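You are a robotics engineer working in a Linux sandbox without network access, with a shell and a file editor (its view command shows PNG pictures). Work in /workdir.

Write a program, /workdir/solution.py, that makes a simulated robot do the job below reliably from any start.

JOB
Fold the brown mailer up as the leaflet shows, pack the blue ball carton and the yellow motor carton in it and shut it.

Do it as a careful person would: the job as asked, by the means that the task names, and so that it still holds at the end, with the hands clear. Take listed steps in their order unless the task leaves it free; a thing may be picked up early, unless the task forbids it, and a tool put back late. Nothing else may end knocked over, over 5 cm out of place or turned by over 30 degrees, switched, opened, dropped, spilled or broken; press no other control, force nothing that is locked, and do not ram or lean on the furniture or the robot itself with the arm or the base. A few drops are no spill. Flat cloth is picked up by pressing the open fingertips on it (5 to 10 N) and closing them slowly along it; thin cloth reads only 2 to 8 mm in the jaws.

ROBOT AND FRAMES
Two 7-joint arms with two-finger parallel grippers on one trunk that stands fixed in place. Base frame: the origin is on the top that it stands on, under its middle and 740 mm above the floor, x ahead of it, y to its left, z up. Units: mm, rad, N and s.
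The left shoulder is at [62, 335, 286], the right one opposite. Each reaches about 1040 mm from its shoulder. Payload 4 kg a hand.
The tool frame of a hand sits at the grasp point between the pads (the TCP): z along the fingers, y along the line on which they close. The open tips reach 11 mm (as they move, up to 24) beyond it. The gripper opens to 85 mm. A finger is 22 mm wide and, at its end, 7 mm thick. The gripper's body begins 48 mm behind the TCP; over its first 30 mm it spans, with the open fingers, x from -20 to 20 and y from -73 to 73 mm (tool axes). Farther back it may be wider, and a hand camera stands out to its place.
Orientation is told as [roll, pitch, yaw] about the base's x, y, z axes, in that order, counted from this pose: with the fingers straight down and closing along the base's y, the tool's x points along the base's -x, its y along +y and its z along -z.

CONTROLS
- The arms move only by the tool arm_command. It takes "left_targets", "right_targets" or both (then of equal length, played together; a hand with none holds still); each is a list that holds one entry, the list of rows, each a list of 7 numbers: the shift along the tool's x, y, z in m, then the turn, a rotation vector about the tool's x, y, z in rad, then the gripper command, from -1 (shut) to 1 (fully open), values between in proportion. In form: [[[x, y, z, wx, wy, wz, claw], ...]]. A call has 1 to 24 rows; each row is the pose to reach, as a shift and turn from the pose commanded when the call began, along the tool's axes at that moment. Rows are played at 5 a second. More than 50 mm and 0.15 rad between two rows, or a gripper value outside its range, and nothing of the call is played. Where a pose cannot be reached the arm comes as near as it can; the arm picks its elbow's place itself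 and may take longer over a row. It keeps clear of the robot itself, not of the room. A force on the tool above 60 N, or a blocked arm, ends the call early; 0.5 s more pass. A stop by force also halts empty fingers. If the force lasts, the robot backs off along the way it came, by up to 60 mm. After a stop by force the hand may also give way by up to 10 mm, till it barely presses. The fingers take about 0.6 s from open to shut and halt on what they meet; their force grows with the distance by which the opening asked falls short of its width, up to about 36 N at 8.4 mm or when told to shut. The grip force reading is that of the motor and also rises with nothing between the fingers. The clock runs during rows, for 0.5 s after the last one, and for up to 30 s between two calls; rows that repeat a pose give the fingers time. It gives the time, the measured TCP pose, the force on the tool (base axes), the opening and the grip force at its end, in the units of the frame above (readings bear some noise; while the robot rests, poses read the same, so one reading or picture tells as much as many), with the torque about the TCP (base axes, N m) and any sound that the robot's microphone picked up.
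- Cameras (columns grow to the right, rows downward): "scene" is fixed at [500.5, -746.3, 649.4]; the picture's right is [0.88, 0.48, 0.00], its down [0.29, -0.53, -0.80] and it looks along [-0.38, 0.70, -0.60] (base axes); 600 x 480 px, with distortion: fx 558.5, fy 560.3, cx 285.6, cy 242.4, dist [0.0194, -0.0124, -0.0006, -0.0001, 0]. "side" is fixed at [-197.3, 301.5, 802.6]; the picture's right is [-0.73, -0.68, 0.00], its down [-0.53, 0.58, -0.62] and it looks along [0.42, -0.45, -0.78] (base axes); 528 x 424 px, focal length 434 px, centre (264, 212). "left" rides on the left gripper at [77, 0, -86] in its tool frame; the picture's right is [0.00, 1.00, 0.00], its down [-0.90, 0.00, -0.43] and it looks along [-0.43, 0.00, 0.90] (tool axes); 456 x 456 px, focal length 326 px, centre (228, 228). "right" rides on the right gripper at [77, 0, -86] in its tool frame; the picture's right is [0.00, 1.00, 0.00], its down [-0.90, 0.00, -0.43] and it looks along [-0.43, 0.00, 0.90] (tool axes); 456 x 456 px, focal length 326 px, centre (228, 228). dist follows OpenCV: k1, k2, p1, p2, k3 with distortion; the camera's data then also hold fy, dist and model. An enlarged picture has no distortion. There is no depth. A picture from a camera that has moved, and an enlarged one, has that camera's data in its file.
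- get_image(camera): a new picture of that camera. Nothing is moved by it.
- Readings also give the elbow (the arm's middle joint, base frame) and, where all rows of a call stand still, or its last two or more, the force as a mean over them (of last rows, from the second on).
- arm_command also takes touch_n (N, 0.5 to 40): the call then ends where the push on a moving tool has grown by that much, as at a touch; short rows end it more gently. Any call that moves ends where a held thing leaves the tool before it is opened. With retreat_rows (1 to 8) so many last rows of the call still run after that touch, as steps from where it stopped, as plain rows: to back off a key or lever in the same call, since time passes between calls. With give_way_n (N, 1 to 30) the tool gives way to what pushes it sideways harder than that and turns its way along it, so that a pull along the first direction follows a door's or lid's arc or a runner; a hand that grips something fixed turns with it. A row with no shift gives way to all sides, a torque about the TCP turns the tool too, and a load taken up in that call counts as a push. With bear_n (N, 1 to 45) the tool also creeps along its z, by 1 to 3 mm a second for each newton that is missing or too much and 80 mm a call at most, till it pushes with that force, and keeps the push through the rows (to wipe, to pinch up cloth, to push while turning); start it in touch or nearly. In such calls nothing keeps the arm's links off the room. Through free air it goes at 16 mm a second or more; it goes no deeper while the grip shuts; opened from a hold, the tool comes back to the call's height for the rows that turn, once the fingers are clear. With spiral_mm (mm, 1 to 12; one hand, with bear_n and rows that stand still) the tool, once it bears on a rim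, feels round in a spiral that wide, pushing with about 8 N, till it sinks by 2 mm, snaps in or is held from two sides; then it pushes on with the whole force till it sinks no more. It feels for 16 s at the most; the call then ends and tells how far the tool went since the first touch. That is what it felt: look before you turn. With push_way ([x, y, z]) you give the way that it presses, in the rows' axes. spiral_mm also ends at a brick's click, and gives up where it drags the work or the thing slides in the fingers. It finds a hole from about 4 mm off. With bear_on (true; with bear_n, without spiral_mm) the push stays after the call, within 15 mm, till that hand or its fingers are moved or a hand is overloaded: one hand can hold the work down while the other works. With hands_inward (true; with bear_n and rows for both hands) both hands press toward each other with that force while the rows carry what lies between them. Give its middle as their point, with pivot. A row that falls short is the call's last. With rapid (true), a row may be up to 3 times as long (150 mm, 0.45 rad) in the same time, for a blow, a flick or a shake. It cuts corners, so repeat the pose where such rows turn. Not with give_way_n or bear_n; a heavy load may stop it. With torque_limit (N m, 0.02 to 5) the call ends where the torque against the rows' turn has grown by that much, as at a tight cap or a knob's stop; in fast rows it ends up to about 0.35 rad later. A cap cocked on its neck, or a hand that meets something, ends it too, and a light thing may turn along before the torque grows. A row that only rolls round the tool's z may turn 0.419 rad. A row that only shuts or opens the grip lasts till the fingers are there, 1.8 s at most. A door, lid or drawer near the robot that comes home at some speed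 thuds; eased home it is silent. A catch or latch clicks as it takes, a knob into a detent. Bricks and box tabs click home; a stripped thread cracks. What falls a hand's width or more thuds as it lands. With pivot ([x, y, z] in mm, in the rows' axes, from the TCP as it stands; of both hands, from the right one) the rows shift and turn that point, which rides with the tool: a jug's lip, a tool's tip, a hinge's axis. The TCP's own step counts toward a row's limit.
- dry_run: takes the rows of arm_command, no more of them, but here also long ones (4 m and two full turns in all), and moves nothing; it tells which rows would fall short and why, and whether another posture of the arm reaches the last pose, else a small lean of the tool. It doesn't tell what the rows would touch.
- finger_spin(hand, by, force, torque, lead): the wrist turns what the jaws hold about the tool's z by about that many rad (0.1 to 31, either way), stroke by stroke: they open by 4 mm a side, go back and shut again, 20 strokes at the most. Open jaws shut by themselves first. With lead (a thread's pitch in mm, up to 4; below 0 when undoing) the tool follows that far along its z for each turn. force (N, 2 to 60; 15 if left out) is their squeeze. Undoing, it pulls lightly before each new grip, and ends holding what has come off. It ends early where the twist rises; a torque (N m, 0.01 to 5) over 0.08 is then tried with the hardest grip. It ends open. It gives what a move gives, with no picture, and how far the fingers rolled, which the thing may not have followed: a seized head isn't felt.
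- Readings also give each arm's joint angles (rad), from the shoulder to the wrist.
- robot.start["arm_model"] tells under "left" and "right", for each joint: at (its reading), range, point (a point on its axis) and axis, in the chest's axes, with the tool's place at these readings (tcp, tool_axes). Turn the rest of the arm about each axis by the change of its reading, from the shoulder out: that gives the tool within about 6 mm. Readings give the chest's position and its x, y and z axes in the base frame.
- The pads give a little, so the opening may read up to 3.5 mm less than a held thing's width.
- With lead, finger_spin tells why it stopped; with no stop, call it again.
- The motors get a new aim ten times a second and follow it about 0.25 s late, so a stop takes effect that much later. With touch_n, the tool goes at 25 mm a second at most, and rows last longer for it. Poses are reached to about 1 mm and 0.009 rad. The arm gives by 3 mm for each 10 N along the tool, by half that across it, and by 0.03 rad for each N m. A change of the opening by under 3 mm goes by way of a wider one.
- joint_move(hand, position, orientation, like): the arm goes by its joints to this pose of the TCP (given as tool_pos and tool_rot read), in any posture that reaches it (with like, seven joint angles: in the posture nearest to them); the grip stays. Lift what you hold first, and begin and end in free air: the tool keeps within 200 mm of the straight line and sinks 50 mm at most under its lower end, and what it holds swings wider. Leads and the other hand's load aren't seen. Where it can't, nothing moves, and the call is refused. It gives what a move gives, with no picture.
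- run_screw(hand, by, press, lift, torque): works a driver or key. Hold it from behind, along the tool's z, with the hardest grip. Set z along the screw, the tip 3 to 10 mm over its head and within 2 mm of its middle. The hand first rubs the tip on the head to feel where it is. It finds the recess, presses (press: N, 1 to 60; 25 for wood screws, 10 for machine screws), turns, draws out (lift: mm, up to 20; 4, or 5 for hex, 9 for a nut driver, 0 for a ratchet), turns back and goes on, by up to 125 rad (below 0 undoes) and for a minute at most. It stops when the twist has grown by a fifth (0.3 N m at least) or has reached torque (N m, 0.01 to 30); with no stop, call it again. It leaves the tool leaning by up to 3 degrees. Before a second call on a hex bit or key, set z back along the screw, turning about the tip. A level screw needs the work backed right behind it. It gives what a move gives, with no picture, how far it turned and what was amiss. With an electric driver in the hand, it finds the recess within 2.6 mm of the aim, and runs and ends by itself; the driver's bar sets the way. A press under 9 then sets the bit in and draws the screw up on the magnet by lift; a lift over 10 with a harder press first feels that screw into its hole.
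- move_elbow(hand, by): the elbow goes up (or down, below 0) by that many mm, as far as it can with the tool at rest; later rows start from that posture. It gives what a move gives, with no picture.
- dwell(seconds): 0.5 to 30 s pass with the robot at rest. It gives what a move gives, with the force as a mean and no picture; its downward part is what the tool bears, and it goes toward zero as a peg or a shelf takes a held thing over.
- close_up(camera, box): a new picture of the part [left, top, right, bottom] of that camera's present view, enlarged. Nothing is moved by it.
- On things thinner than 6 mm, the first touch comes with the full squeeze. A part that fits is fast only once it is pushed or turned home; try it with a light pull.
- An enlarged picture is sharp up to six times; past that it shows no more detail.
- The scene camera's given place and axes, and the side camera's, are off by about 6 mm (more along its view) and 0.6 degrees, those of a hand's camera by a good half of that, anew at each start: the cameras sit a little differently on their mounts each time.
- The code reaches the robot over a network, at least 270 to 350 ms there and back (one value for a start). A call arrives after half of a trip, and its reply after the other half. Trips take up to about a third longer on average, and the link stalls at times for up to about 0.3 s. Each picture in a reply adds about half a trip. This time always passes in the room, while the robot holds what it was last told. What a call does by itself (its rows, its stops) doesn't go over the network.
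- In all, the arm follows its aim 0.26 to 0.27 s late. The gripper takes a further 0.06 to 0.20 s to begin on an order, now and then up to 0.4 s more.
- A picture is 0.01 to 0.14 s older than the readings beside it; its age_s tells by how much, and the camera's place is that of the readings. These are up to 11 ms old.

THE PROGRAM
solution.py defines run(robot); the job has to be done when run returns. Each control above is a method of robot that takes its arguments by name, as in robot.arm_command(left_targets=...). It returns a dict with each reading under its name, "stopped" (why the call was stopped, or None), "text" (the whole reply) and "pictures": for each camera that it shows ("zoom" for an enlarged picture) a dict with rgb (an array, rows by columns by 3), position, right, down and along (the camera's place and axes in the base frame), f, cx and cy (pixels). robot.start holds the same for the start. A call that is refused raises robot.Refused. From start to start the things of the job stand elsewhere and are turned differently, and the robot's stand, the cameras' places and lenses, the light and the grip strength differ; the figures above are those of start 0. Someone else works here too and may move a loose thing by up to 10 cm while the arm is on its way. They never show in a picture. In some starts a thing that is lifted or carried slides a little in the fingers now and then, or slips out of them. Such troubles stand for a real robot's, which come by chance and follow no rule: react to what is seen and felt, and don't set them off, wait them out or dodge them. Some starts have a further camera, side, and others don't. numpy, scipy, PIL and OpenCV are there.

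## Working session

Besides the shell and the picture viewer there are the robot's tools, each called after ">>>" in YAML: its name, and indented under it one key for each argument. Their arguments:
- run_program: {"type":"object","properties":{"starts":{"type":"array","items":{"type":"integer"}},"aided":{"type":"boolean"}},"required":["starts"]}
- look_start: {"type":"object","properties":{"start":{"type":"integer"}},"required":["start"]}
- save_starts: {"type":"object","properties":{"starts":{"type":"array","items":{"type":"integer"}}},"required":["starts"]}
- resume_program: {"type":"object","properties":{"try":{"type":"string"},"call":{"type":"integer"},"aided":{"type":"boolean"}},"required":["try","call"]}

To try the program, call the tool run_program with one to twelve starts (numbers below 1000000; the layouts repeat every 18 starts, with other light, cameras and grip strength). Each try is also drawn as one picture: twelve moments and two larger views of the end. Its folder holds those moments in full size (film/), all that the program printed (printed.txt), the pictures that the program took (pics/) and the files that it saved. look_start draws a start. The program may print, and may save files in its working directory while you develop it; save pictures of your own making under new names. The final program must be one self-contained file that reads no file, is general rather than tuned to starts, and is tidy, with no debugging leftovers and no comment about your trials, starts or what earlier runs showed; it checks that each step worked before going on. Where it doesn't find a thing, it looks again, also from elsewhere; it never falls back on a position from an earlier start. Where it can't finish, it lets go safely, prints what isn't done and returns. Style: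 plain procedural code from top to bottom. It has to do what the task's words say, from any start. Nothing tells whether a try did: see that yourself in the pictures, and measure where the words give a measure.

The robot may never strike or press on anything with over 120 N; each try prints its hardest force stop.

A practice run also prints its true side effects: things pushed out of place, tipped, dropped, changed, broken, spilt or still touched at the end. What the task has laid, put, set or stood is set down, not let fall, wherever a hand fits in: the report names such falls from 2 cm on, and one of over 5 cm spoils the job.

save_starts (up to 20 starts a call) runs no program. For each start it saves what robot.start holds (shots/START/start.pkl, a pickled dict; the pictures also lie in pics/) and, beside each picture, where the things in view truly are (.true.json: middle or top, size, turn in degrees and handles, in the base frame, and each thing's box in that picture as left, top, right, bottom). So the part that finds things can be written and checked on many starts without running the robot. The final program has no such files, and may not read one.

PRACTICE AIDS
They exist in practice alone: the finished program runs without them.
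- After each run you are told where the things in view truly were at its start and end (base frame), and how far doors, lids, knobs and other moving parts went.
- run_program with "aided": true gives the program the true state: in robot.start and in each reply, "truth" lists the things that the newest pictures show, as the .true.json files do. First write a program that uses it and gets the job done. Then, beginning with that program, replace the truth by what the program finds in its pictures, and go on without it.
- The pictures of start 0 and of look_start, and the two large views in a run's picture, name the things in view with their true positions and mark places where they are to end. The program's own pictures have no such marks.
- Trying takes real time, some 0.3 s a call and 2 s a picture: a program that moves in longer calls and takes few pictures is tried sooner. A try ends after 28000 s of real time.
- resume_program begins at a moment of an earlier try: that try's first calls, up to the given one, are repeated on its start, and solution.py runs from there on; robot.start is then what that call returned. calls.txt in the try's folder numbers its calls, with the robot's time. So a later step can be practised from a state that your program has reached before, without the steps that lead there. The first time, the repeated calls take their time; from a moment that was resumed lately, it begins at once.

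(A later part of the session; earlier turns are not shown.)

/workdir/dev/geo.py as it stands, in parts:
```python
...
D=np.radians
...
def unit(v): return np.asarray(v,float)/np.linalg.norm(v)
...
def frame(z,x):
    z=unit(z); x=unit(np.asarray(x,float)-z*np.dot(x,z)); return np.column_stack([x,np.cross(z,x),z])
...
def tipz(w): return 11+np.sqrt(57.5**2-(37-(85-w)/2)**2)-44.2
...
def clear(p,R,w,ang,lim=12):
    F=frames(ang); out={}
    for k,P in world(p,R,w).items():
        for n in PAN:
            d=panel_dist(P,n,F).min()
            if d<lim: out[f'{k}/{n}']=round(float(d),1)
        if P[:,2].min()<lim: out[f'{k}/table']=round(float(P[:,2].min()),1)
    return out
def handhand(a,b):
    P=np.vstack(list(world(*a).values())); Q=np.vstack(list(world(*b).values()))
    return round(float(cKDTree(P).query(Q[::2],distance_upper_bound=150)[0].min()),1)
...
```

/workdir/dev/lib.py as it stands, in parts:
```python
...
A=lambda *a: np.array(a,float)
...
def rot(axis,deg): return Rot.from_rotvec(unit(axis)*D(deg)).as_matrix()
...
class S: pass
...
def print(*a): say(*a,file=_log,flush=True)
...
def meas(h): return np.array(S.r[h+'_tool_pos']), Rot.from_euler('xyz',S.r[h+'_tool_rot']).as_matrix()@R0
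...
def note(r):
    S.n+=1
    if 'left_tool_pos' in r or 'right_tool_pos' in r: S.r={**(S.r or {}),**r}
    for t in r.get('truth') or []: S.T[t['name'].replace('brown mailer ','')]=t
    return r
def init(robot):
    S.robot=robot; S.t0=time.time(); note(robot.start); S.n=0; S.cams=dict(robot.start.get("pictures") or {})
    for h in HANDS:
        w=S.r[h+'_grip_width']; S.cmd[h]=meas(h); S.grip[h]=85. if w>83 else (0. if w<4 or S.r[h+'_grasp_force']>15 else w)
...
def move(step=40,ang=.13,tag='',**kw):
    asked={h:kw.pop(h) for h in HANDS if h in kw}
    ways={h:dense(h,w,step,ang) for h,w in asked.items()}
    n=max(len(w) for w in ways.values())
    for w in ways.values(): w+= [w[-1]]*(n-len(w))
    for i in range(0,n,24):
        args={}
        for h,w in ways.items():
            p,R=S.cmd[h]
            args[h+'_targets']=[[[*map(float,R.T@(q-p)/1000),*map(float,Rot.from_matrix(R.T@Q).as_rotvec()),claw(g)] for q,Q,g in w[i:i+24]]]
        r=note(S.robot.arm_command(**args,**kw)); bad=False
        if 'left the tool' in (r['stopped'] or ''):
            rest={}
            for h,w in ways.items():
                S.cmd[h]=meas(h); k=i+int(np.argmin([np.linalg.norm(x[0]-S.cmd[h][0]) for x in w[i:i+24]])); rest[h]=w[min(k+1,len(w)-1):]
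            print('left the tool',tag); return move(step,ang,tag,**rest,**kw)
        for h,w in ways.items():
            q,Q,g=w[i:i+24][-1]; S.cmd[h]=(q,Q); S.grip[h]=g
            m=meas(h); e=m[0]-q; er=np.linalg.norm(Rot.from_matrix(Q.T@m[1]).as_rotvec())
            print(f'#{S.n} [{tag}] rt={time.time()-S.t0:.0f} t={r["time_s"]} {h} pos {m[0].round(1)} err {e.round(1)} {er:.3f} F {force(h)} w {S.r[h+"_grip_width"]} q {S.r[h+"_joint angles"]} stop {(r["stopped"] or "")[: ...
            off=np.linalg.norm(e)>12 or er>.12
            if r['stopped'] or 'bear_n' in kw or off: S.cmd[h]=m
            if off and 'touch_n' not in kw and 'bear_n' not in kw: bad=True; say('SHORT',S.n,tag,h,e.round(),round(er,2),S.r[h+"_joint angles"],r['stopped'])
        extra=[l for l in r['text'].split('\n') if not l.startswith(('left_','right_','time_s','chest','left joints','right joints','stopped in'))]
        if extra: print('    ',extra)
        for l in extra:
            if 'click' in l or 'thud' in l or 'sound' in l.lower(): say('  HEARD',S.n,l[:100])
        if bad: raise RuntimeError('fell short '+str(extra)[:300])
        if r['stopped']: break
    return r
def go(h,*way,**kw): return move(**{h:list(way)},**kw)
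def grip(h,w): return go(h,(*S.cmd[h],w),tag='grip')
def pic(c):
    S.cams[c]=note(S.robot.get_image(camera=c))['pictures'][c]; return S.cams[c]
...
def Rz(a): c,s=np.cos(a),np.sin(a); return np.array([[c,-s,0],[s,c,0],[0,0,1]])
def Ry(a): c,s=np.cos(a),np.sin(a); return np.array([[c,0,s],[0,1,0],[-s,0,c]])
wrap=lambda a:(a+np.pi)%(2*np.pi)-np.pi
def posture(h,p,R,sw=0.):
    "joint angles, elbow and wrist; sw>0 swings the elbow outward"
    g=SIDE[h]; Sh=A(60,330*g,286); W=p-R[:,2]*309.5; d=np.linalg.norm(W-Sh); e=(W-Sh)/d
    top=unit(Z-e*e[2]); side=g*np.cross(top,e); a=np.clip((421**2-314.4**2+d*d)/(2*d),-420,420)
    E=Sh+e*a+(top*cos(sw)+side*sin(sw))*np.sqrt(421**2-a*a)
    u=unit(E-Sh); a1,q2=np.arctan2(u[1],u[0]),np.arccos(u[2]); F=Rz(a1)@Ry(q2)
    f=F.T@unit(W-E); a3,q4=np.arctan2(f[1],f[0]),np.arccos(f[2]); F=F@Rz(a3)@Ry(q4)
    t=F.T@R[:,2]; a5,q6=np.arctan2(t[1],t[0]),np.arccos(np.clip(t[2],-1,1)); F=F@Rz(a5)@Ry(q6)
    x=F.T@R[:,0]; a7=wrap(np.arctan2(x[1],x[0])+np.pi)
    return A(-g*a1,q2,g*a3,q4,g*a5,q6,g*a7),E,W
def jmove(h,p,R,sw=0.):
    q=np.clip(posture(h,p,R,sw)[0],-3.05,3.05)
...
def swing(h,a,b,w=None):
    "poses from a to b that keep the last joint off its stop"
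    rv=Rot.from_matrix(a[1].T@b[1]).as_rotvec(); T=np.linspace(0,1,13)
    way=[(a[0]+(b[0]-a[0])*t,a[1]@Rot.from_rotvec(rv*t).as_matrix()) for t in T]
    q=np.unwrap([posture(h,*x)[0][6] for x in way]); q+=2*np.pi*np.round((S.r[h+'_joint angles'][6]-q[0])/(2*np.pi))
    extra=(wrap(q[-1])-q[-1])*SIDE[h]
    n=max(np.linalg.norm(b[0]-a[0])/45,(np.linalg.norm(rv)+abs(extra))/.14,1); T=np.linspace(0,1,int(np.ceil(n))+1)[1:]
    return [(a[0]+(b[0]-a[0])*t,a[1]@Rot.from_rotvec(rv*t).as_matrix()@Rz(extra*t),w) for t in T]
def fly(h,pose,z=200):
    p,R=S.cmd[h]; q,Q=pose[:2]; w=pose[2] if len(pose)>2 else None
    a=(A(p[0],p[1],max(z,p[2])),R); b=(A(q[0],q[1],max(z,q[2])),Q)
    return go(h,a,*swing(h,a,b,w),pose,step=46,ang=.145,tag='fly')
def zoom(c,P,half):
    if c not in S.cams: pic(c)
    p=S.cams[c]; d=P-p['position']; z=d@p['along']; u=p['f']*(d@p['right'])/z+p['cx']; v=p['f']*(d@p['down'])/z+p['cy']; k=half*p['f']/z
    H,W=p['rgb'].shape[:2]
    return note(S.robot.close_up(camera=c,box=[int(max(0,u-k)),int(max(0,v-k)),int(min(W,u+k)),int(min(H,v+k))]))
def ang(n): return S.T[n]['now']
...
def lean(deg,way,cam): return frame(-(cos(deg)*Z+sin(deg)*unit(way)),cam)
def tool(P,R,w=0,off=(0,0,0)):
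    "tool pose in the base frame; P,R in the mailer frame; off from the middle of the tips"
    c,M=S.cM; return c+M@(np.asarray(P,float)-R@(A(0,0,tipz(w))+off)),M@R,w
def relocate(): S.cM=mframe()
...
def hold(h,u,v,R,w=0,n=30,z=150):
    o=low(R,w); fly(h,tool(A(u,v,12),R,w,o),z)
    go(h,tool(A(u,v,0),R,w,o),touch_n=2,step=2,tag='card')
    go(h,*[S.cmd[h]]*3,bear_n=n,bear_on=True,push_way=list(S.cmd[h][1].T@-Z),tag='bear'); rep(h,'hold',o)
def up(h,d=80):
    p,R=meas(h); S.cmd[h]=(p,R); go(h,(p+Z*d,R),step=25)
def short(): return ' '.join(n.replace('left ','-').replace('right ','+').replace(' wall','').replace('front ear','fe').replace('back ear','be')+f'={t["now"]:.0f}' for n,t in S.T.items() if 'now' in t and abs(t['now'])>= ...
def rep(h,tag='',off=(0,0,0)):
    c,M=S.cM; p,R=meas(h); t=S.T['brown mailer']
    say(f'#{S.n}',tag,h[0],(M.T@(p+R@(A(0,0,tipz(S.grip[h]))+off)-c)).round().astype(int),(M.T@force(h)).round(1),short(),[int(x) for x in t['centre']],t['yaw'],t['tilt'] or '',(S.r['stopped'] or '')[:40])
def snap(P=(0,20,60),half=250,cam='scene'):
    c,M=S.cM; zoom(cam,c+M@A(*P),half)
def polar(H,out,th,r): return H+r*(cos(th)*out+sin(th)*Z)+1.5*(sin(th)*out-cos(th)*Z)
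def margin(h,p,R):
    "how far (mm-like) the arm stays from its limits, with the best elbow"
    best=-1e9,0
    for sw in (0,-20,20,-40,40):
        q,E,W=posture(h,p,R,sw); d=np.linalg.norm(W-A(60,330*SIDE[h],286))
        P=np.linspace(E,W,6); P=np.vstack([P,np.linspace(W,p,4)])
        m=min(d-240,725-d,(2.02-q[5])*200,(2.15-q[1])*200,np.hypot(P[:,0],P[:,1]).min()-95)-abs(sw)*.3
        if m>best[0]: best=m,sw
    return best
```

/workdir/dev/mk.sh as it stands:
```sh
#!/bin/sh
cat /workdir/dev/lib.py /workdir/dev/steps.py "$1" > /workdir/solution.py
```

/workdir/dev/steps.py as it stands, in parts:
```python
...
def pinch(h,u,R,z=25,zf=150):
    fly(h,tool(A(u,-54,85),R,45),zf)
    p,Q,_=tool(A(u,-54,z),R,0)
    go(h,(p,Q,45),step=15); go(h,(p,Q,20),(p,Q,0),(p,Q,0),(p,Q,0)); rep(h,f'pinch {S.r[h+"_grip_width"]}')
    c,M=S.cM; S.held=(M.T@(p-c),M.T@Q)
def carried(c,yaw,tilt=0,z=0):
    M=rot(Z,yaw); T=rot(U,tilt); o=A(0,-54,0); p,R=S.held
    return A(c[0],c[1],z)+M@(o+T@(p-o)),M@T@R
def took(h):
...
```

>>> resume_program:
  try: "017_start8"
  call: 30
  aided: true

```text
start 8: the program ran to its end; ended at 159 s after 28 calls; force stops 0; side effects: spares mailer left side is still touched; picture: runs/019_start8/film.png
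truly, at the start (base frame, mm): brown mailer middle [260.0, -197.0, 2.0], turned 85.0 degrees; blue ball carton middle [82.0, 139.0, 13.0], turned 67.0 degrees; brown mailer inside top [256.0, -197.0, 3.0], turned 85.0 degrees; yellow motor carton middle [9.0, 162.0, 14.0], turned 77.0 degrees; brown mailer left front ear middle [333.0, -318.0, 2.0], turned to -0.0 degrees (shut 90.0, open 0.0); brown mailer right front ear middle [353.0, -91.0, 2.0], turned to -0.0 degrees (shut 90.0, open 0.0); brown mailer right inner wall middle [276.0, -7.0, 2.0], turned to -0.0 degrees (shut 90.0, open 0.0); brown mailer front wall middle [344.0, -205.0, 2.0], turned to -0.0 degrees (shut 90.0, open 0.0); brown mailer right wall top middle [274.0, -40.0, 2.0], turned to -0.0 degrees (shut 90.0, open 0.0); brown mailer left outer wall middle [249.0, -321.0, 2.0], turned to 0.0 degrees (shut 90.0, open 0.0); brown mailer left wall top middle [246.0, -355.0, 2.0], turned to -0.0 degrees (shut 90.0, open 0.0); brown mailer left inner wall middle [243.0, -388.0, 2.0], turned to -0.0 degrees (shut 90.0, open 0.0); brown mailer right outer wall middle [271.0, -74.0, 2.0], turned to 0.0 degrees (shut 90.0, open 0.0); brown mailer left back ear middle [167.0, -303.0, 2.0], turned to 0.0 degrees (shut 90.0, open 0.0); brown mailer right back ear middle [187.0, -77.0, 2.0], turned to 0.0 degrees (shut 90.0, open 0.0); brown mailer back wall middle [176.0, -190.0, 2.0], turned to -0.0 degrees (shut 90.0, open 0.0)
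truly, at the end (base frame, mm): brown mailer middle [255.0, -199.0, 2.0], turned -105.0 degrees; blue ball carton middle [82.0, 139.0, 13.0], turned 67.0 degrees; brown mailer inside top [259.0, -200.0, 3.0], turned -105.0 degrees; yellow motor carton middle [9.0, 162.0, 14.0], turned 77.0 degrees; brown mailer left wall top middle [297.0, -47.0, 1.0], turned to 1.3 degrees (shut 90.0, open 0.0); brown mailer left inner wall middle [305.0, -14.0, 2.0], turned to -0.0 degrees (shut 90.0, open 0.0); brown mailer left outer wall middle [288.0, -79.0, 1.0], turned to -0.1 degrees (shut 90.0, open 0.0); brown mailer lid middle [417.0, -243.0, 1.0], turned to -0.1 degrees (shut 90.0, open 0.0); brown mailer left front ear middle [230.0, -74.0, 30.0], turned to -0.6 degrees (shut 90.0, open 0.0); brown mailer tuck flap middle [494.0, -263.0, 1.0], turned to 0.1 degrees (shut 90.0, open 0.0); brown mailer back wall middle [337.0, -221.0, 2.0], turned to -0.0 degrees (shut 90.0, open 0.0); brown mailer left back ear middle [365.0, -111.0, 2.0], turned to 0.2 degrees (shut 90.0, open 0.0); brown mailer left lid wing middle [445.0, -142.0, 2.0], turned to 0.2 degrees (shut 90.0, open 0.0); brown mailer right lid wing middle [390.0, -344.0, 2.0], turned to 0.7 degrees (shut 90.0, open 0.0); brown mailer right back ear middle [306.0, -330.0, 2.0], turned to 0.3 degrees (shut 90.0, open 0.0); brown mailer front wall middle [200.0, -184.0, 32.0], turned to 84.4 degrees (shut 90.0, open 0.0)
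truly, parts that move: brown mailer left front ear turns from 90 (shut) to 0 (open) degrees: -0 at the start, -0.6 to -0 on the way, -0.6 at the end; brown mailer right front ear turns from 90 (shut) to 0 (open) degrees: -0 at the start, -0.6 to -0 on the way, -0.6 at the end; brown mailer right inner wall turns from 90 (shut) to 0 (open) degrees: -0 at the start, -0 to -0 on the way, -0 at the end; brown mailer front wall turns from 90 (shut) to 0 (open) degrees: -0 at the start, -0 to 100.6 on the way, 84.4 at the end; brown mailer right wall top turns from 90 (shut) to 0 (open) degrees: -0 at the start, -0 to -0 on the way, -0 at the end; brown mailer left outer wall turns from 90 (shut) to 0 (open) degrees: 0 at the start, -0.1 to 0.2 on the way, -0.1 at the end; brown mailer left wall top turns from 90 (shut) to 0 (open) degrees: -0 at the start, -0 to 1.3 on the way, 1.3 at the end; brown mailer left inner wall turns from 90 (shut) to 0 (open) degrees: -0 at the start, -0 to -0 on the way, -0 at the end
#4 turned l [-19  68  27] [-0.3 -0.3 -0.7] front=77 [254, -199, 5] -105.0 2 
#5 tilt l [ 27 -63  29] [-0.3 -0.4  0.1] front=62 [254, -199, 8] -105.0 3 
{'right inner wall': [205.0, -384.0, 7.0], 'lid': [94.0, -184.0, 2.0], 'left inner wall': [303.0, -14.0, 8.0]}
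#10 down l [ 26 -50  22] [0.5 0.7 2.9] front=101 [255, -198, 2] -105.0  
#12 free l [ 27 -51 123] [ 0.3  0.9 -0.4] front=84 [255, -198, 2] -105.0  
#16 hold l [-150  -10    1] [-4.5 -3.2 23.7] front=84 [255, -199, 2] -105.0  
#17 (45, 192) r [ -1 187 137] [-0.3 -0.1 -0.1] front=84 [255, -199, 2] -105.0  
#19 (80, 175) r [ -2  81 173] [0.6 0.5 1. ] front=84 [255, -199, 2] -105.0  
#20 (98, 120) r [ -2  34 121] [0.6 0.1 0.6] front=84 [255, -199, 2] -105.0  
#22 (100, 50) r [-2 43 50] [ 0.1 -0.2 -0.2] front=84 [255, -199, 2] -105.0  
#23 (130, 50) r [-2 20 40] [-0.4 -0.5  0. ] front=84 [255, -199, 2] -105.0  
#24 (146, 50) r [-3 11 29] [ 0.1 -0.3 -0.3] front=84 [255, -199, 2] -105.0  
#27 rest r [ -1 146  49] [-0.5 -0.2  0.1] front=84 [255, -199, 2] -105.0
```

```bash
cd /workdir; python3 - <<'E'
s=open('/workdir/dev/steps.py').read()
s=s.replace("""def carried(c,yaw,tilt=0,z=0):
    M=rot(Z,yaw); T=rot(U,tilt); o=A(0,-54,0); p,R=S.held
""","""def carried(c,yaw,tilt=0,z=0,roll=0):
    M=rot(Z,yaw); T=rot(V,-roll)@rot(U,tilt); o=A(-93*np.sign(roll),-54,0); p,R=S.held
""")
open('/workdir/dev/steps.py','w').write(s)
E
cat > dev/e5.py <<'E'
def run(robot):
    init(robot); pic('scene'); c1=A(255,-200,0); Y=-105; S.grip['left']=0
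    S.cM=(A(0,0,0),np.eye(3)); S.held=tool(A(26,-54,23),lean(8,V,-U))[:2]
    S.cM=(c1,rot(Z,Y))
    go('left',carried(c1,Y,14,2),carried(c1,Y,14,2,25),step=10); rep('left','roll'); pic('scene')
    e=A(-11,0,0); RB=lean(38,V,V); H=A(0,54,1.5)
    fly('right',tool(A(35,305,30),RB,0,e),100)
    go('right',tool(A(35,254,16),RB,0,e),step=15); snap((0,100,50),300)
    go('left',carried(c1,Y,14,0),step=10,ang=.08); rep('left','down')
    go('left',(*S.cmd['left'],40)); up('left',100); rep('left','free'); snap((0,100,50),300)
    relocate()
    hold('left',-150,-10,lean(30,-U,V),0,25,z=120)
    for u,way in ((20,((15,198),(30,195),(45,192))),(0,((60,188),(80,175))),(-20,((95,150),(98,120))),(-20,((98,80),(100,50))),(-20,((115,50),(130,50))),(-20,((140,50),(146,50)))):
        go('right',*[tool(polar(H+U*u,V,*a),RB,0,e) for a in way],step=12); rep('right',f'{way[-1]}',e)
        if way[-1][0] in (45,146): snap((0,50,80),280)
    note(robot.dwell(seconds=6))
    go('right',*[tool(polar(H,V,t,50),RB,0,e) for t in range(140,70,-10)],tool(A(0,150,50),RB,0,e),step=15); rep('right','rest',e); snap()
E
sh dev/mk.sh dev/e5.py
```

```text
(no output)
```

>>> resume_program:
  try: "019_start8"
  call: 34
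  aided: true

```text
start 8: the program ran to its end; ended at 157 s after 24 calls; force stops 0; side effects: spares mailer left side is still touched; picture: runs/020_start8/film.png
truly, at the start (base frame, mm): brown mailer middle [260.0, -197.0, 2.0], turned 85.0 degrees; blue ball carton middle [82.0, 139.0, 13.0], turned 67.0 degrees; brown mailer inside top [256.0, -197.0, 3.0], turned 85.0 degrees; yellow motor carton middle [9.0, 162.0, 14.0], turned 77.0 degrees; brown mailer left front ear middle [333.0, -318.0, 2.0], turned to -0.0 degrees (shut 90.0, open 0.0); brown mailer right front ear middle [353.0, -91.0, 2.0], turned to -0.0 degrees (shut 90.0, open 0.0); brown mailer right inner wall middle [276.0, -7.0, 2.0], turned to -0.0 degrees (shut 90.0, open 0.0); brown mailer front wall middle [344.0, -205.0, 2.0], turned to -0.0 degrees (shut 90.0, open 0.0); brown mailer right wall top middle [274.0, -40.0, 2.0], turned to -0.0 degrees (shut 90.0, open 0.0); brown mailer left outer wall middle [249.0, -321.0, 2.0], turned to 0.0 degrees (shut 90.0, open 0.0); brown mailer left wall top middle [246.0, -355.0, 2.0], turned to -0.0 degrees (shut 90.0, open 0.0); brown mailer left inner wall middle [243.0, -388.0, 2.0], turned to -0.0 degrees (shut 90.0, open 0.0); brown mailer right outer wall middle [271.0, -74.0, 2.0], turned to 0.0 degrees (shut 90.0, open 0.0); brown mailer left back ear middle [167.0, -303.0, 2.0], turned to 0.0 degrees (shut 90.0, open 0.0); brown mailer right back ear middle [187.0, -77.0, 2.0], turned to 0.0 degrees (shut 90.0, open 0.0); brown mailer back wall middle [176.0, -190.0, 2.0], turned to -0.0 degrees (shut 90.0, open 0.0)
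truly, at the end (base frame, mm): brown mailer middle [251.0, -195.0, 2.0], turned -105.0 degrees; blue ball carton middle [82.0, 139.0, 13.0], turned 67.0 degrees; brown mailer inside top [255.0, -196.0, 3.0], turned -105.0 degrees; yellow motor carton middle [9.0, 162.0, 14.0], turned 77.0 degrees; brown mailer left wall top middle [293.0, -43.0, 1.0], turned to 1.6 degrees (shut 90.0, open 0.0); brown mailer left inner wall middle [302.0, -11.0, 3.0], turned to 0.9 degrees (shut 90.0, open 0.0); brown mailer left outer wall middle [284.0, -76.0, 1.0], turned to -0.2 degrees (shut 90.0, open 0.0); brown mailer left front ear middle [226.0, -70.0, 30.0], turned to -0.7 degrees (shut 90.0, open 0.0); brown mailer left back ear middle [337.0, -101.0, 30.0], turned to -0.7 degrees (shut 90.0, open 0.0); brown mailer lid middle [316.0, -213.0, 114.0], turned to 1.4 degrees (shut 90.0, open 0.0); brown mailer back wall middle [307.0, -210.0, 32.0], turned to 82.8 degrees (shut 90.0, open 0.0); brown mailer left lid wing middle [343.0, -112.0, 115.0], turned to 0.2 degrees (shut 90.0, open 0.0); brown mailer right lid wing middle [288.0, -314.0, 115.0], turned to 0.4 degrees (shut 90.0, open 0.0); brown mailer front wall middle [196.0, -180.0, 32.0], turned to 84.3 degrees (shut 90.0, open 0.0); brown mailer tuck flap middle [323.0, -215.0, 193.0], turned to 1.1 degrees (shut 90.0, open 0.0); brown mailer right back ear middle [277.0, -320.0, 30.0], turned to -0.7 degrees (shut 90.0, open 0.0)
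truly, parts that move: brown mailer left front ear turns from 90 (shut) to 0 (open) degrees: -0 at the start, -0.7 to -0 on the way, -0.7 at the end; brown mailer right front ear turns from 90 (shut) to 0 (open) degrees: -0 at the start, -0.6 to -0 on the way, -0.6 at the end; brown mailer right inner wall turns from 90 (shut) to 0 (open) degrees: -0 at the start, -0 to 0.5 on the way, 0.5 at the end; brown mailer front wall turns from 90 (shut) to 0 (open) degrees: -0 at the start, -0 to 97.6 on the way, 84.3 at the end; brown mailer right wall top turns from 90 (shut) to 0 (open) degrees: -0 at the start, -0 to 0.8 on the way, 0.7 at the end; brown mailer left outer wall turns from 90 (shut) to 0 (open) degrees: 0 at the start, -0.2 to 2.7 on the way, -0.2 at the end; brown mailer left wall top turns from 90 (shut) to 0 (open) degrees: -0 at the start, -0 to 9.7 on the way, 1.6 at the end; brown mailer left inner wall turns from 90 (shut) to 0 (open) degrees: -0 at the start, -0 to 5.2 on the way, 0.9 at the end
#2 roll l [  5 -58  74] [1.8 1.1 3.1] front=84 -outer=3 -wall top=10 -inner=5 [257, -183, 46] -105.0 18 
#7 down l [ 26 -58  26] [-0.8 -1.   6.3] front=88 +outer=3 back=2 -wall top=10 -inner=5 lid=2 [254, -195, 12] -104.0 5 
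#9 free l [ 28 -60 124] [ 0.4  0.2 -0.1] front=84 back=2 -wall top=10 -inner=5 lid=2 [253, -195, 5] -104.0 4 
#13 hold l [-151  -11    1] [-3.3 -3.3 24.1] front=84 back=5 -outer=2 lid=4 [252, -195, 5] -105.0 2 
#14 (45, 192) r [ 19 188 137] [ 0.2  0.9 -0.9] front=84 back=35 tuck flap=4 lid=13 [252, -195, 4] -105.0 2 
#16 (80, 175) r [ -2  84 172] [ 0.   0.3 -1.1] front=84 back=74 tuck flap=2 lid=10 [252, -195, 2] -105.0  
#17 (98, 120) r [-22  37 120] [-0.3  1.4  1.2] front=84 back=95 lid=6 [252, -195, 2] -105.0  
#18 (100, 50) r [-22  46  50] [0.3 3.1 2.1] front=84 back=100 [252, -195, 2] -105.0  
#19 (130, 50) r [-22  23  39] [0.9 3.3 0.8] front=84 back=130 [251, -195, 2] -105.0  
#20 (146, 50) r [-22  16  33] [ 0.4  7.7 11.4] front=84 back=140 +be=-4 -be=-6 [251, -195, 2] -105.0  
#23 rest r [ -2 149  49] [ 0.2 -0.8 -0.5] front=84 back=83 [251, -195, 2] -105.0
```

```bash
cd /workdir
ls runs/020_start8/pics; tail -3 runs/020_start8/calls.txt; python3 -c "
import cv2,glob,numpy as np
fs=sorted(glob.glob('runs/020_start8/pics/*zoom.png'))
ims=[cv2.resize(cv2.imread(f),(400,400)) for f in fs]
cv2.imwrite('/tmp/a.png',np.hstack(ims))"
cat > dev/mont.py <<'E'
import cv2,glob,sys,numpy as np
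d=glob.glob(f'/workdir/runs/{sys.argv[1]}*')[0]; pat=sys.argv[2] if len(sys.argv)>2 else '*zoom'; k=int(sys.argv[3]) if len(sys.argv)>3 else 400
fs=sorted(glob.glob(f'{d}/pics/{pat}.png')); print([f.split('/')[-1] for f in fs])
ims=[]
for f in fs:
    im=cv2.imread(f); s=k/max(im.shape[:2]); im=cv2.resize(im,None,fx=s,fy=s,interpolation=cv2.INTER_AREA); c=np.zeros((k,k,3),np.uint8); c[:im.shape[0],:im.shape[1]]=im; ims.append(c)
n=min(len(ims),1600//k)
while len(ims)%n: ims.append(ims[0]*0)
cv2.imwrite('/tmp/a.png',np.vstack([np.hstack(ims[i:i+n]) for i in range(0,len(ims),n)]))
E
```

```text
056_scene.json
056_scene.png
058_scene.json
058_scene.png
061_zoom.json
061_zoom.png
066_zoom.json
066_zoom.png
073_zoom.json
073_zoom.png
080_zoom.json
080_zoom.png
084_zoom.json
084_zoom.png
56 152.5 s dwell
57 156.2 s arm_command
58 156.7 s close_up
```

View /tmp/a.png

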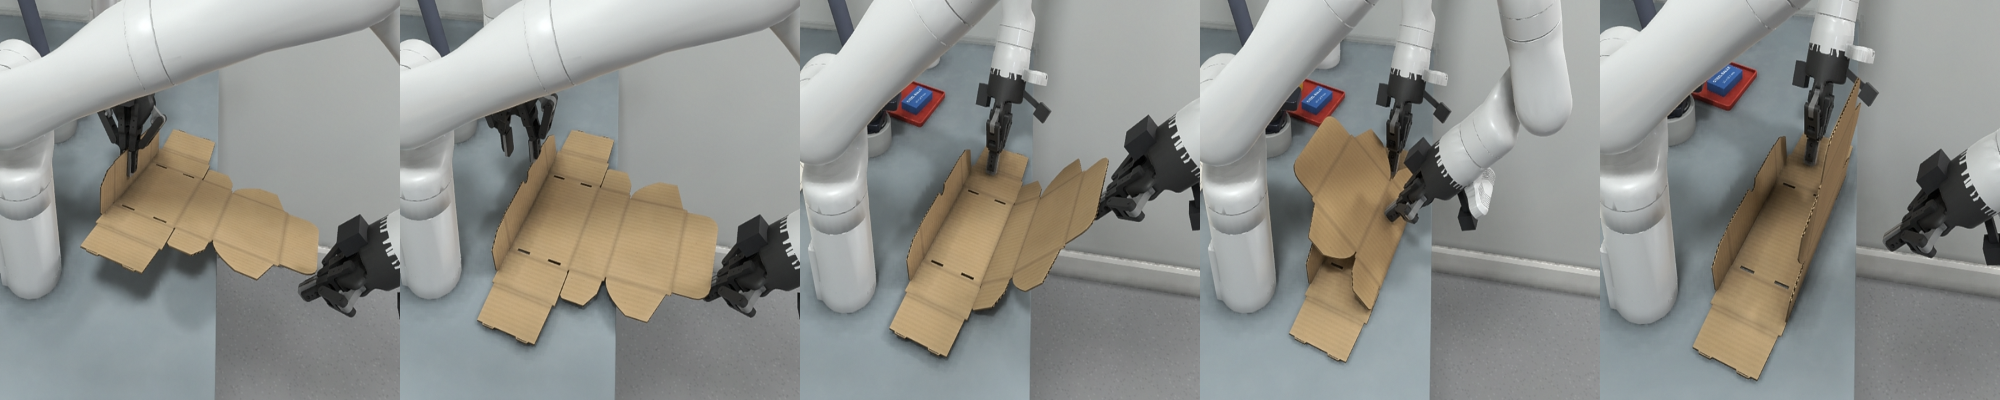

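```bash
cd /workdir; cat >> dev/geo.py <<'E'
cos=lambda d:np.cos(D(d)); sin=lambda d:np.sin(D(d))
def lean(deg,way,cam): return frame(-(cos(deg)*Z+sin(deg)*unit(way)),cam)
def tool(P,R,w=0,off=(0,0,0)): return np.asarray(P,float)-R@(A(0,0,tipz(w))+off),R,w
E
cat > /tmp/d.py <<'E'
import sys; sys.path.insert(0,'/workdir/dev')
from geo import *
H=tool((-45,-54,25),lean(10,-U,-U))
for f,name in((1,'bear+'),(-1,'fear+')):
  for ph in (0,30,60,90,120,150):
    al=-5+ph*.28 if f>0 else 0
    way=cos(al)*U-f*sin(al)*V; R=lean(38 if f>0 else 30,way,way)
    d=cos(ph)*U-f*sin(ph)*V; n=sin(ph)*U+f*cos(ph)*V
    P=A(90.2,54*f,28)+33*d+n*(1.5+6.3*abs(n@R[:,1]))
    W=tool(P,R,0,A(-11,0,0)); ang={'front':90,'back':86,name:ph}
    if f<0: ang['bear+']=80
    print(name,ph,clear(*W,ang),handhand(H,W))
E
python3 /tmp/d.py
```

```text
bear+ 0 {'pad/bear+': -1.4, 'pad/outer+': 11.6, 'finger/bear+': -1.5} inf
bear+ 30 {'pad/bear+': -1.4, 'pad/outer+': 11.5, 'finger/bear+': -1.2} inf
bear+ 60 {'pad/bear+': -0.9, 'pad/outer+': 11.5, 'finger/bear+': -0.6} 141.0
bear+ 90 {'pad/bear+': -0.0, 'pad/outer+': 11.5, 'finger/bear+': 3.7} 117.9
bear+ 120 {'pad/base': 11.5, 'pad/bear+': 0.9, 'pad/outer+': 11.5, 'finger/bear+': 7.3, 'knuckle/fear+': 10.7} 97.3
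bear+ 150 {'pad/base': 11.5, 'pad/bear+': 1.6, 'finger/bear+': 5.0, 'knuckle/front': 11.8} 78.5
fear+ 0 {'pad/fear+': -0.0, 'finger/fear+': -0.0} 134.2
fear+ 30 {'pad/fear+': 0.0, 'finger/fear+': -1.5} 133.2
fear+ 60 {'pad/fear+': 0.0, 'finger/fear+': 1.9} 121.7
fear+ 90 {'pad/fear+': -0.0, 'finger/fear+': 6.0} 102.7
fear+ 120 {'pad/fear+': 0.0, 'finger/fear+': 1.9, 'knuckle/front': 7.3, 'knuckle/fear+': 9.9} 88.8
fear+ 150 {'pad/fear+': 0.0, 'finger/front': 8.0, 'finger/fear+': -1.5, 'knuckle/front': 2.0, 'knuckle/fear+': 2.5} 76.1
```

```bash
cd /workdir; cat >> dev/steps.py <<'E'
def ear_pose(s,f,ph,r=33,z=28):
    al=-5+ph*(.28 if f>0 else .16); way=s*cos(al)*U-f*sin(al)*V; R=lean(38,way,way)
    d=s*cos(ph)*U-f*sin(ph)*V; n=s*sin(ph)*U+f*cos(ph)*V
    return tool(A(90.2*s,54*f,z)+r*d+n*(1.5+6.3*abs(n@R[:,1])),R,0,A(-11,0,0))
def shifted(pose,d): return (pose[0]+S.cM[1]@np.asarray(d,float),*pose[1:])
def ears(h,s,top=(150,150)):
    for f,t in zip((1,-1),top):
        a=shifted(ear_pose(s,f,0),(0,22*f,0)); b=shifted(a,(60*s,0,0))
        if f>0: fly(h,b,120)
        else: go(h,b,step=30)
        go(h,a,step=20); go(h,*[ear_pose(s,f,p) for p in np.linspace(0,t,13)],step=8); rep(h,'over',A(-11,0,0))
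        go(h,*[ear_pose(s,f,p) for p in np.linspace(t,80,4)],tool(A(170*s,20*f,28),lean(38,s*U,s*U),0,A(-11,0,0)),step=20); rep(h,'rest',A(-11,0,0))
def side_wall(hw,hh,s,c,Y,v=-8):
    out=s*U; H=A(93*s,v,1.5); k=np.sign(np.cross(-Z,-V)@out)
    Rl=lambda d: lean(d,out,-V)
    lead=lambda P,w=0,d=38: tool(P,Rl(d),w,A(0,-k*(w/2+6.3),0))
    trail=lambda u,z,w,d: tool(A(u*s,v,z),Rl(d),w,A(0,k*w/2,0))
    fly(hw,lead(A(260*s,v,25)),100)
    go(hh,carried(c,Y,0,1,12*s),step=10,ang=.08); rep(hh,'roll')
    go(hw,lead(A(203*s,v,12)),step=15)
    go(hh,carried(c,Y,0,0),step=10,ang=.08); rep(hh,'down')
    go(hw,*[lead(polar(H,out,*a)) for a in((25,106),(50,104),(70,100))],step=12); rep(hw,'up'); snap((60*s,0,50),150)
    go(hw,lead(polar(H,out,70,100),28),lead(polar(H,out,70,100),55),lead(polar(H,out,85,98),55),step=10); rep(hw,'open')
    go(hw,trail(115,52,55,38),step=8); rep(hw,'a')
    go(hw,trail(97,42,55,38),step=6); rep(hw,'b'); snap((60*s,0,50),150)
    go(hw,trail(96,36,48,20),step=5,ang=.07); rep(hw,'c')
    go(hw,trail(95,30,40,0),step=5,ang=.07); rep(hw,'d'); snap((60*s,0,50),150)
    go(hw,trail(95,22,30,0),trail(95,20,20,0),step=3); rep(hw,'e')
    p,R,_=trail(94.5,18,9,0); go(hw,(p,R,12),(p,R,6),(p,R,0),(p,R,0),step=2); rep(hw,f'f {S.r[hw+"_grip_width"]}'); snap((60*s,0,50),150)
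    go(hw,(p,R,40)); rep(hw,'open'); up(hw,100); rep(hw,'free'); snap((60*s,0,50),150)
E
cat > dev/e7.py <<'E'
def run(robot):
    init(robot); pic('scene'); relocate(); up('left',150); up('right',150)
    pinch('left',-45,lean(10,-U,-U),zf=260)
    c=A(290,-70,0); Y=-75; y0=S.T['brown mailer']['yaw']; c0=S.cM[0]
    fly('right',(A(400,-450,300),lean(0,U,U)),250)
    go('left',*[carried(c0+(c-c0)*t,y0+(Y-y0)*t,0,1) for t in np.linspace(0,1,8)],carried(c,Y),step=20); S.cM=(c,rot(Z,Y)); rep('left','moved')
    ears('right',1); snap()
    side_wall('right','left',1,c,Y)
E
sh dev/mk.sh dev/e7.py; cat > /tmp/m.py <<'E'
import sys,os; os.chdir('/tmp'); sys.path.insert(0,'/workdir/dev')
from lib import *
exec(open('/workdir/dev/steps.py').read())
S.cM=(A(0,0,0),np.eye(3)); S.held=tool(A(-45,-54,25),lean(10,-U,-U))[:2]
for c,y in (((251,-195),-105),((290,-70),-75),((290,-70),-60),):
    S.cM=(A(*c,0),rot(Z,y))
    P=[('left',carried(c,y)),('left',carried(c,y,0,0,12))]+[('right',p) for p in (ear_pose(1,1,0),ear_pose(1,1,150),ear_pose(1,-1,0),ear_pose(1,-1,150),tool(A(260,0,20),lean(38,U,-V)),tool(A(70,0,50),lean(38,U,-V)),tool(A(90,0,20),lean(0,U,-V)))]
    say(c,y,[(round(m),s) for m,s in (margin(h,*p[:2]) for h,p in P)],np.array([posture(h,*p[:2])[0][6] for h,p in P]))
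E
python3 /tmp/m.py
```

```text
(251, -195) -105 [(133, 20), (138, 20), (38, 0), (-163, 0), (-69, 0), (-34, 0), (82, 0), (-61, 0), (-53, 0)] [-2.3  -1.44  0.02  1.64  0.79  0.45 -1.65 -1.13 -0.54]
(290, -70) -75 [(109, 20), (43, 0), (157, 0), (-41, 0), (14, 0), (95, 0), (158, 0), (63, 0), (74, 0)] [-2.82 -0.28 -0.38  0.4   0.14 -0.19 -1.86 -1.8   2.8 ]
(290, -70) -60 [(91, 20), (56, 0), (222, 20), (25, 0), (96, 0), (158, 0), (196, 20), (129, 0), (97, 0)] [ 2.89  0.31 -0.48  0.09 -0.18 -0.3  -1.97 -1.96  3.08]
```

```bash
cd /workdir; python3 - <<'E'
s=open('/workdir/dev/lib.py').read()
s=s.replace("""q6=np.arctan2(t[1],t[0]),np.arccos(np.clip(t[2],-1,1)); F=F@Rz(a5)@Ry(q6)
""","""q6=np.arctan2(t[1],t[0]),np.arccos(np.clip(t[2],-1,1))
    if abs(a5)>2: a5,q6=wrap(a5+np.pi),-q6
    F=F@Rz(a5)@Ry(q6)
""")
s=s.replace("(2.02-q[5])*200","(2.02-abs(q[5]))*200")
open('/workdir/dev/lib.py','w').write(s)
E
sed -i "s/pinch('left',-45,lean(10,-U,-U),zf=260)/pinch('left',-62,lean(12,-U,U),zf=260)/; s/c=A(290,-70,0); Y=-75/c=A(300,-70,0); Y=-60/" dev/e7.py; sh dev/mk.sh dev/e7.py; sed -i 's/A(-45,-54,25),lean(10,-U,-U)/A(-62,-54,25),lean(12,-U,U)/; s/((290,-70),-60)/((300,-70),-60)/' /tmp/m.py; python3 /tmp/m.py
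```

```text
(251, -195) -105 [(137, 20), (128, 0), (38, 0), (-163, 0), (-69, 0), (-34, 0), (82, 0), (-61, 0), (-53, 0)] [ 0.99  2.03  0.02 -1.5   0.79  0.45 -1.65 -1.13  2.6 ]
(290, -70) -75 [(88, 0), (16, 0), (157, 0), (-41, 0), (14, 0), (95, 0), (158, 0), (63, 0), (74, 0)] [ 0.49 -0.1  -0.38 -2.74  0.14 -0.19 -1.86 -1.8   2.8 ]
(300, -70) -60 [(87, 20), (31, 0), (219, 20), (35, 0), (106, 0), (168, 0), (192, 20), (139, 0), (105, 0)] [-0.3   0.1  -0.5   0.03 -0.21 -0.32 -1.98 -1.98  3.1 ]
```

>>> resume_program:
  try: "020_start8"
  call: 57
  aided: true

```text
start 8: the program crashed; ended at 231 s after 32 calls; force stops 0; side effects: spares mailer front is still touched; spares mailer right side is still touched; spares mailer right inner is still touched; picture: runs/021_start8/film.png
truly, at the start (base frame, mm): brown mailer middle [260.0, -197.0, 2.0], turned 85.0 degrees; blue ball carton middle [82.0, 139.0, 13.0], turned 67.0 degrees; brown mailer inside top [256.0, -197.0, 3.0], turned 85.0 degrees; yellow motor carton middle [9.0, 162.0, 14.0], turned 77.0 degrees; brown mailer left front ear middle [333.0, -318.0, 2.0], turned to -0.0 degrees (shut 90.0, open 0.0); brown mailer right front ear middle [353.0, -91.0, 2.0], turned to -0.0 degrees (shut 90.0, open 0.0); brown mailer right inner wall middle [276.0, -7.0, 2.0], turned to -0.0 degrees (shut 90.0, open 0.0); brown mailer front wall middle [344.0, -205.0, 2.0], turned to -0.0 degrees (shut 90.0, open 0.0); brown mailer right wall top middle [274.0, -40.0, 2.0], turned to -0.0 degrees (shut 90.0, open 0.0); brown mailer left outer wall middle [249.0, -321.0, 2.0], turned to 0.0 degrees (shut 90.0, open 0.0); brown mailer left wall top middle [246.0, -355.0, 2.0], turned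 to -0.0 degrees (shut 90.0, open 0.0); brown mailer left inner wall middle [243.0, -388.0, 2.0], turned to -0.0 degrees (shut 90.0, open 0.0); brown mailer right outer wall middle [271.0, -74.0, 2.0], turned to 0.0 degrees (shut 90.0, open 0.0); brown mailer left back ear middle [167.0, -303.0, 2.0], turned to 0.0 degrees (shut 90.0, open 0.0); brown mailer right back ear middle [187.0, -77.0, 2.0], turned to 0.0 degrees (shut 90.0, open 0.0); brown mailer back wall middle [176.0, -190.0, 2.0], turned to -0.0 degrees (shut 90.0, open 0.0)
truly, at the end (base frame, mm): brown mailer middle [302.0, -73.0, 3.0], turned -59.0 degrees; blue ball carton middle [82.0, 139.0, 13.0], turned 67.0 degrees; brown mailer inside top [306.0, -71.0, 4.0], turned -59.0 degrees; yellow motor carton middle [9.0, 162.0, 14.0], turned 77.0 degrees; brown mailer right inner wall middle [341.0, -137.0, 42.0], turned to 110.9 degrees (shut 90.0, open 0.0); brown mailer right wall top middle [350.0, -152.0, 65.0], turned to 39.3 degrees (shut 90.0, open 0.0); brown mailer right outer wall middle [351.0, -154.0, 32.0], turned to 89.3 degrees (shut 90.0, open 0.0); brown mailer right front ear middle [323.0, -166.0, 31.0], turned to 89.4 degrees (shut 90.0, open 0.0); brown mailer left front ear middle [198.0, -3.0, 33.0], turned to -0.7 degrees (shut 90.0, open 0.0); brown mailer right back ear middle [383.0, -130.0, 36.0], turned to 89.2 degrees (shut 90.0, open 0.0); brown mailer front wall middle [256.0, -101.0, 33.0], turned to 89.7 degrees (shut 90.0, open 0.0); brown mailer left outer wall middle [239.0, 34.0, 5.0], turned to 0.7 degrees (shut 90.0, open 0.0); brown mailer back wall middle [357.0, -41.0, 32.0], turned to 72.3 degrees (shut 90.0, open 0.0); brown mailer left wall top middle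 [222.0, 63.0, 6.0], turned to 1.2 degrees (shut 90.0, open 0.0); brown mailer right lid wing middle [432.0, -119.0, 110.0], turned to 0.4 degrees (shut 90.0, open 0.0); brown mailer left back ear middle [299.0, 57.0, 32.0], turned to -0.6 degrees (shut 90.0, open 0.0)
truly, parts that move: brown mailer left front ear turns from 90 (shut) to 0 (open) degrees: -0 at the start, -0.7 to -0 on the way, -0.7 at the end; brown mailer right front ear turns from 90 (shut) to 0 (open) degrees: -0 at the start, -0.6 to 146.1 on the way, 89.4 at the end; brown mailer right inner wall turns from 90 (shut) to 0 (open) degrees: -0 at the start, -0 to 110.9 on the way, 110.9 at the end; brown mailer front wall turns from 90 (shut) to 0 (open) degrees: -0 at the start, -0 to 97.6 on the way, 89.7 at the end; brown mailer right wall top turns from 90 (shut) to 0 (open) degrees: -0 at the start, -0 to 58.6 on the way, 39.3 at the end; brown mailer left outer wall turns from 90 (shut) to 0 (open) degrees: 0 at the start, -0.2 to 2.7 on the way, 0.7 at the end; brown mailer left wall top turns from 90 (shut) to 0 (open) degrees: -0 at the start, -0 to 9.7 on the way, 1.2 at the end; brown mailer left inner wall turns from 90 (shut) to 0 (open) degrees: -0 at the start, -0 to 5.2 on the way, 0.9 at the end
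ack=79 front=90 +be=132 [300, -68, 2] -59.0  
#12 rest r [170  20  29] [-0.6 -1.   0.4] back=78 front=90 +be=69 [300, -69, 2] -59.0  
#15 over r [ 65 -32  28] [1.1 0.4 1. ] back=77 front=90 +be=69 +fe=146 [300, -69, 2] -59.0  
#16 rest r [172 -19  28] [-0.9  0.4 -0.1] back=77 front=90 +be=69 +fe=76 [300, -69, 2] -59.0  
#19 roll l [-69 -54  23] [ 0.  -0.1  4.9] -wall top=4 -outer=3 back=77 front=90 +be=69 +fe=76 [296, -63, 17] -59.0 7 
#21 down l [-62 -55  18] [-2.9 -0.5  4.3] back=77 front=90 +be=69 +fe=76 +outer=11 +inner=7 +wall top=7 [299, -68, 4] -59.0 1 
#22 up r [135  -8  92] [ 1.7 -0.1 -0.8] back=72 front=90 +be=78 +fe=87 +outer=61 +inner=7 +wall top=16 [300, -69, 2] -59.0 1 
#24 open r [131  -7  78] [ 1.3 -0.8  0.5] back=72 front=90 +be=84 +fe=88 +outer=77 +inner=5 +wall top=14 [300, -69, 2] -59.0 1 
#25 a r [95 -7 70] [ 3.3 -0.7  1.6] back=72 front=90 +be=92 +fe=90 +outer=90 +inner=12 +wall top=28 [299, -68, 2] -59.0 1 
#26 b r [77 -7 61] [2.9 0.5 2.2] back=72 front=90 +be=96 +fe=90 +outer=90 +inner=12 +wall top=55 [299, -68, 2] -59.0 1 
#28 c r [74 -7 46] [-0.2  0.5  5. ] back=72 front=90 +be=97 +fe=90 +outer=90 +inner=57 +wall top=59 [299, -68, 2] -59.0 1 
#29 d r [76 -7 35] [ 1.1 -1.5 13. ] back=72 front=90 +be=89 +fe=89 +outer=89 +inner=100 +wall top=45 [300, -68, 2] -59.0  
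#31 e r [79 -7 30] [-13.9  -2.3  25.6] back=72 front=90 +be=89 +fe=89 +outer=89 +inner=110 +wall top=40 [301, -71, 3] -59.0 1 
SHORT 32  right [-3.  8. 10.] 0.01 [1.047, 0.579, 0.634, 2.246, -0.731, 0.522, -2.445] None
Traceback (most recent call last):
  File "solution.py", line 205, in run
    side_wall('right','left',1,c,Y)
    ~~~~~~~~~^^^^^^^^^^^^^^^^^^^^^^
  File "solution.py", line 196, in side_wall
    p,R,_=trail(94.5,18,9,0); go(hw,(p,R,12),(p,R,6),(p,R,0),(p,R,0),step=2); rep(hw,f'f {S.r[hw+"_grip_width"]}'); snap((60*s,0,50),150)
                              ~~^^^^^^^^^^^^^^^^^^^^^^^^^^^^^^^^^^^^^^^^^^^^
  File "solution.py", line 70, in go
    def go(h,*way,**kw): return move(**{h:list(way)},**kw)
                                ~~~~^^^^^^^^^^^^^^^^^^^^^^
  File "solution.py", line 67, in move
    if bad: raise RuntimeError('fell short '+str(extra)[:300])
            ^^^^^^^^^^^^^^^^^^^^^^^^^^^^^^^^^^^^^^^^^^^^^^^^^^
RuntimeError: fell short []
```

```bash
cd /workdir; head -8 runs/021_start8/printed.txt; tail -4 runs/021_start8/log.txt | cut -c1-260; python3 dev/mont.py 021; tail -16 runs/021_start8/calls.txt
```

```text
#6 pinch 2.8 l [-62 -54  15] [ 0.1 -0.1  0.3] back=81 front=90 [252, -194, 2] -104.0  
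#8 moved l [-61 -54  16] [ 0.7 -0.5  0.9] back=79 front=90 [300, -69, 2] -59.0  
#11 over r [64 34 30] [1.1 0.4 0. ] back=79 front=90 +be=132 [300, -68, 2] -59.0  
#12 rest r [170  20  29] [-0.6 -1.   0.4] back=78 front=90 +be=69 [300, -69, 2] -59.0  
#15 over r [ 65 -32  28] [1.1 0.4 1. ] back=77 front=90 +be=69 +fe=146 [300, -69, 2] -59.0  
#16 rest r [172 -19  28] [-0.9  0.4 -0.1] back=77 front=90 +be=69 +fe=76 [300, -69, 2] -59.0  
#19 roll l [-69 -54  23] [ 0.  -0.1  4.9] -wall top=4 -outer=3 back=77 front=90 +be=69 +fe=76 [296, -63, 17] -59.0 7 
#21 down l [-62 -55  18] [-2.9 -0.5  4.3] back=77 front=90 +be=69 +fe=76 +outer=11 +inner=7 +wall top=7 [299, -68, 4] -59.0 1 
#28 [] rt=119 t=223.2 right pos [ 334.1 -144.    66.1] err [ 0.7 -0.1  1.9] 0.009 F [0.3 0.4 5. ] w 50.4 q [0.609, 0.574, 0.463, 2.208, -0.913, 0.77, -2.032] stop 
#29 [] rt=125 t=225.7 right pos [ 331.9 -139.6   57.6] err [ 1.3 -0.6  5.2] 0.005 F [-0.8 -1.7 13. ] w 44.8 q [1.091, 0.572, 0.663, 2.234, -0.7, 0.55, -2.499] stop 
#31 [] rt=131 t=228.6 right pos [ 333.7 -142.2   54.2] err [-1.9  5.4 10.1] 0.013 F [-8.9 10.9 25.6] w 44.5 q [1.063, 0.574, 0.644, 2.241, -0.721, 0.532, -2.463] stop 
#32 [] rt=135 t=230.7 right pos [ 334.6 -144.1   51.9] err [-3.5  7.8  9.6] 0.015 F [-11.1  15.2  24. ] w 45.7 q [1.047, 0.579, 0.634, 2.246, -0.731, 0.522, -2.445] stop 
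['106_zoom.png', '113_zoom.png', '118_zoom.png', '121_zoom.png']
74 201.9 s close_up
75 206.4 s arm_command
76 207.9 s arm_command
77 209.6 s arm_command
78 211.1 s arm_command
79 214.1 s arm_command
80 214.5 s close_up
81 217.0 s arm_command
82 218.9 s arm_command
83 220.7 s arm_command
84 221.1 s close_up
85 223.2 s arm_command
86 225.7 s arm_command
87 226.0 s close_up
88 228.6 s arm_command
89 230.7 s arm_command
```

View /tmp/a.png

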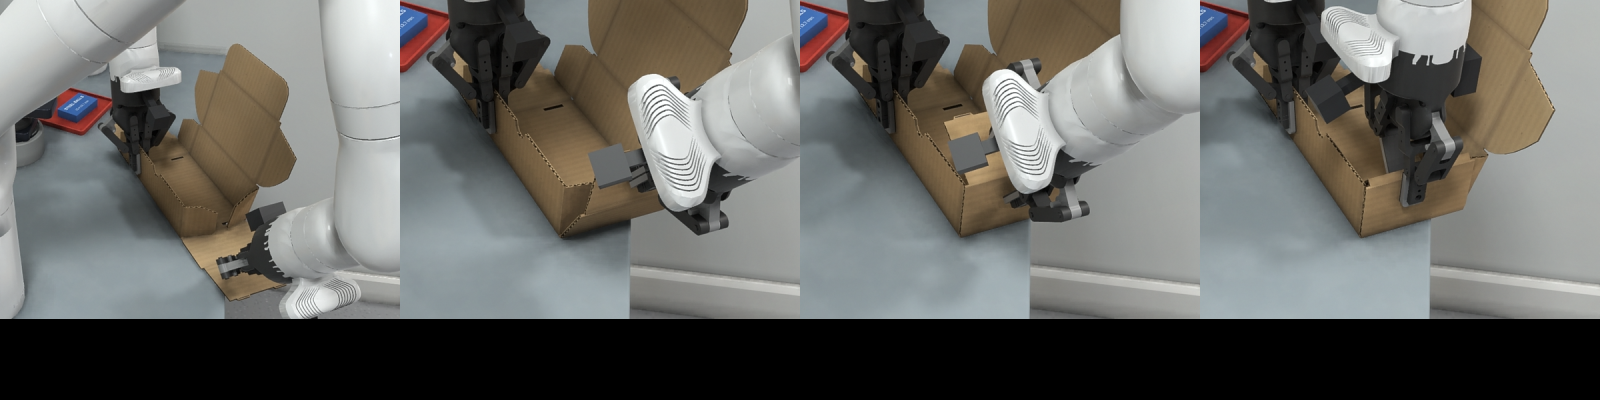

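```bash
cd /workdir
python3 - <<'E'
s=open('/workdir/dev/lib.py').read()
s=s.replace("""    return go(h,a,*swing(h,a,b,w),pose,step=46,ang=.145,tag='fly')""","""    go(h,a,*swing(h,a,b,w),pose,step=46,ang=.145,tag='fly'); S.cmd[h]=meas(h)""")
s=s.replace("go(h,(p+Z*d,R),step=25)","go(h,(p+Z*d,R),step=25); S.cmd[h]=meas(h)")
s=s.replace("off=np.linalg.norm(e)>12 or er>.12","off=np.linalg.norm(e)>20 or er>.15")
open('/workdir/dev/lib.py','w').write(s)
E
cat > dev/e8.py <<'E'
def run(robot):
    init(robot); pic('scene'); relocate(); h='right'
    e=A(-11,0,0); RB=lean(38,V,V); H=A(0,54,1.5); pol=lambda t,r=50: tool(polar(H,V,t,r),RB,0,e)
    def cyc(top,wait):
        go(h,pol(80),*[pol(t) for t in np.arange(90,top,10)],pol(top),step=12); rep(h,'over',e)
        if wait: note(robot.dwell(seconds=wait))
        go(h,*[pol(t) for t in np.arange(top,80,-15)],pol(80),pol(40,90),step=18); rep(h,f'rest {wait}',e)
    cyc(146,15); cyc(146,30); cyc(146,0); cyc(146,0); cyc(160,2); note(robot.dwell(seconds=10)); rep(h)
E
sh dev/mk.sh dev/e8.py
```

```text
(no output)
```

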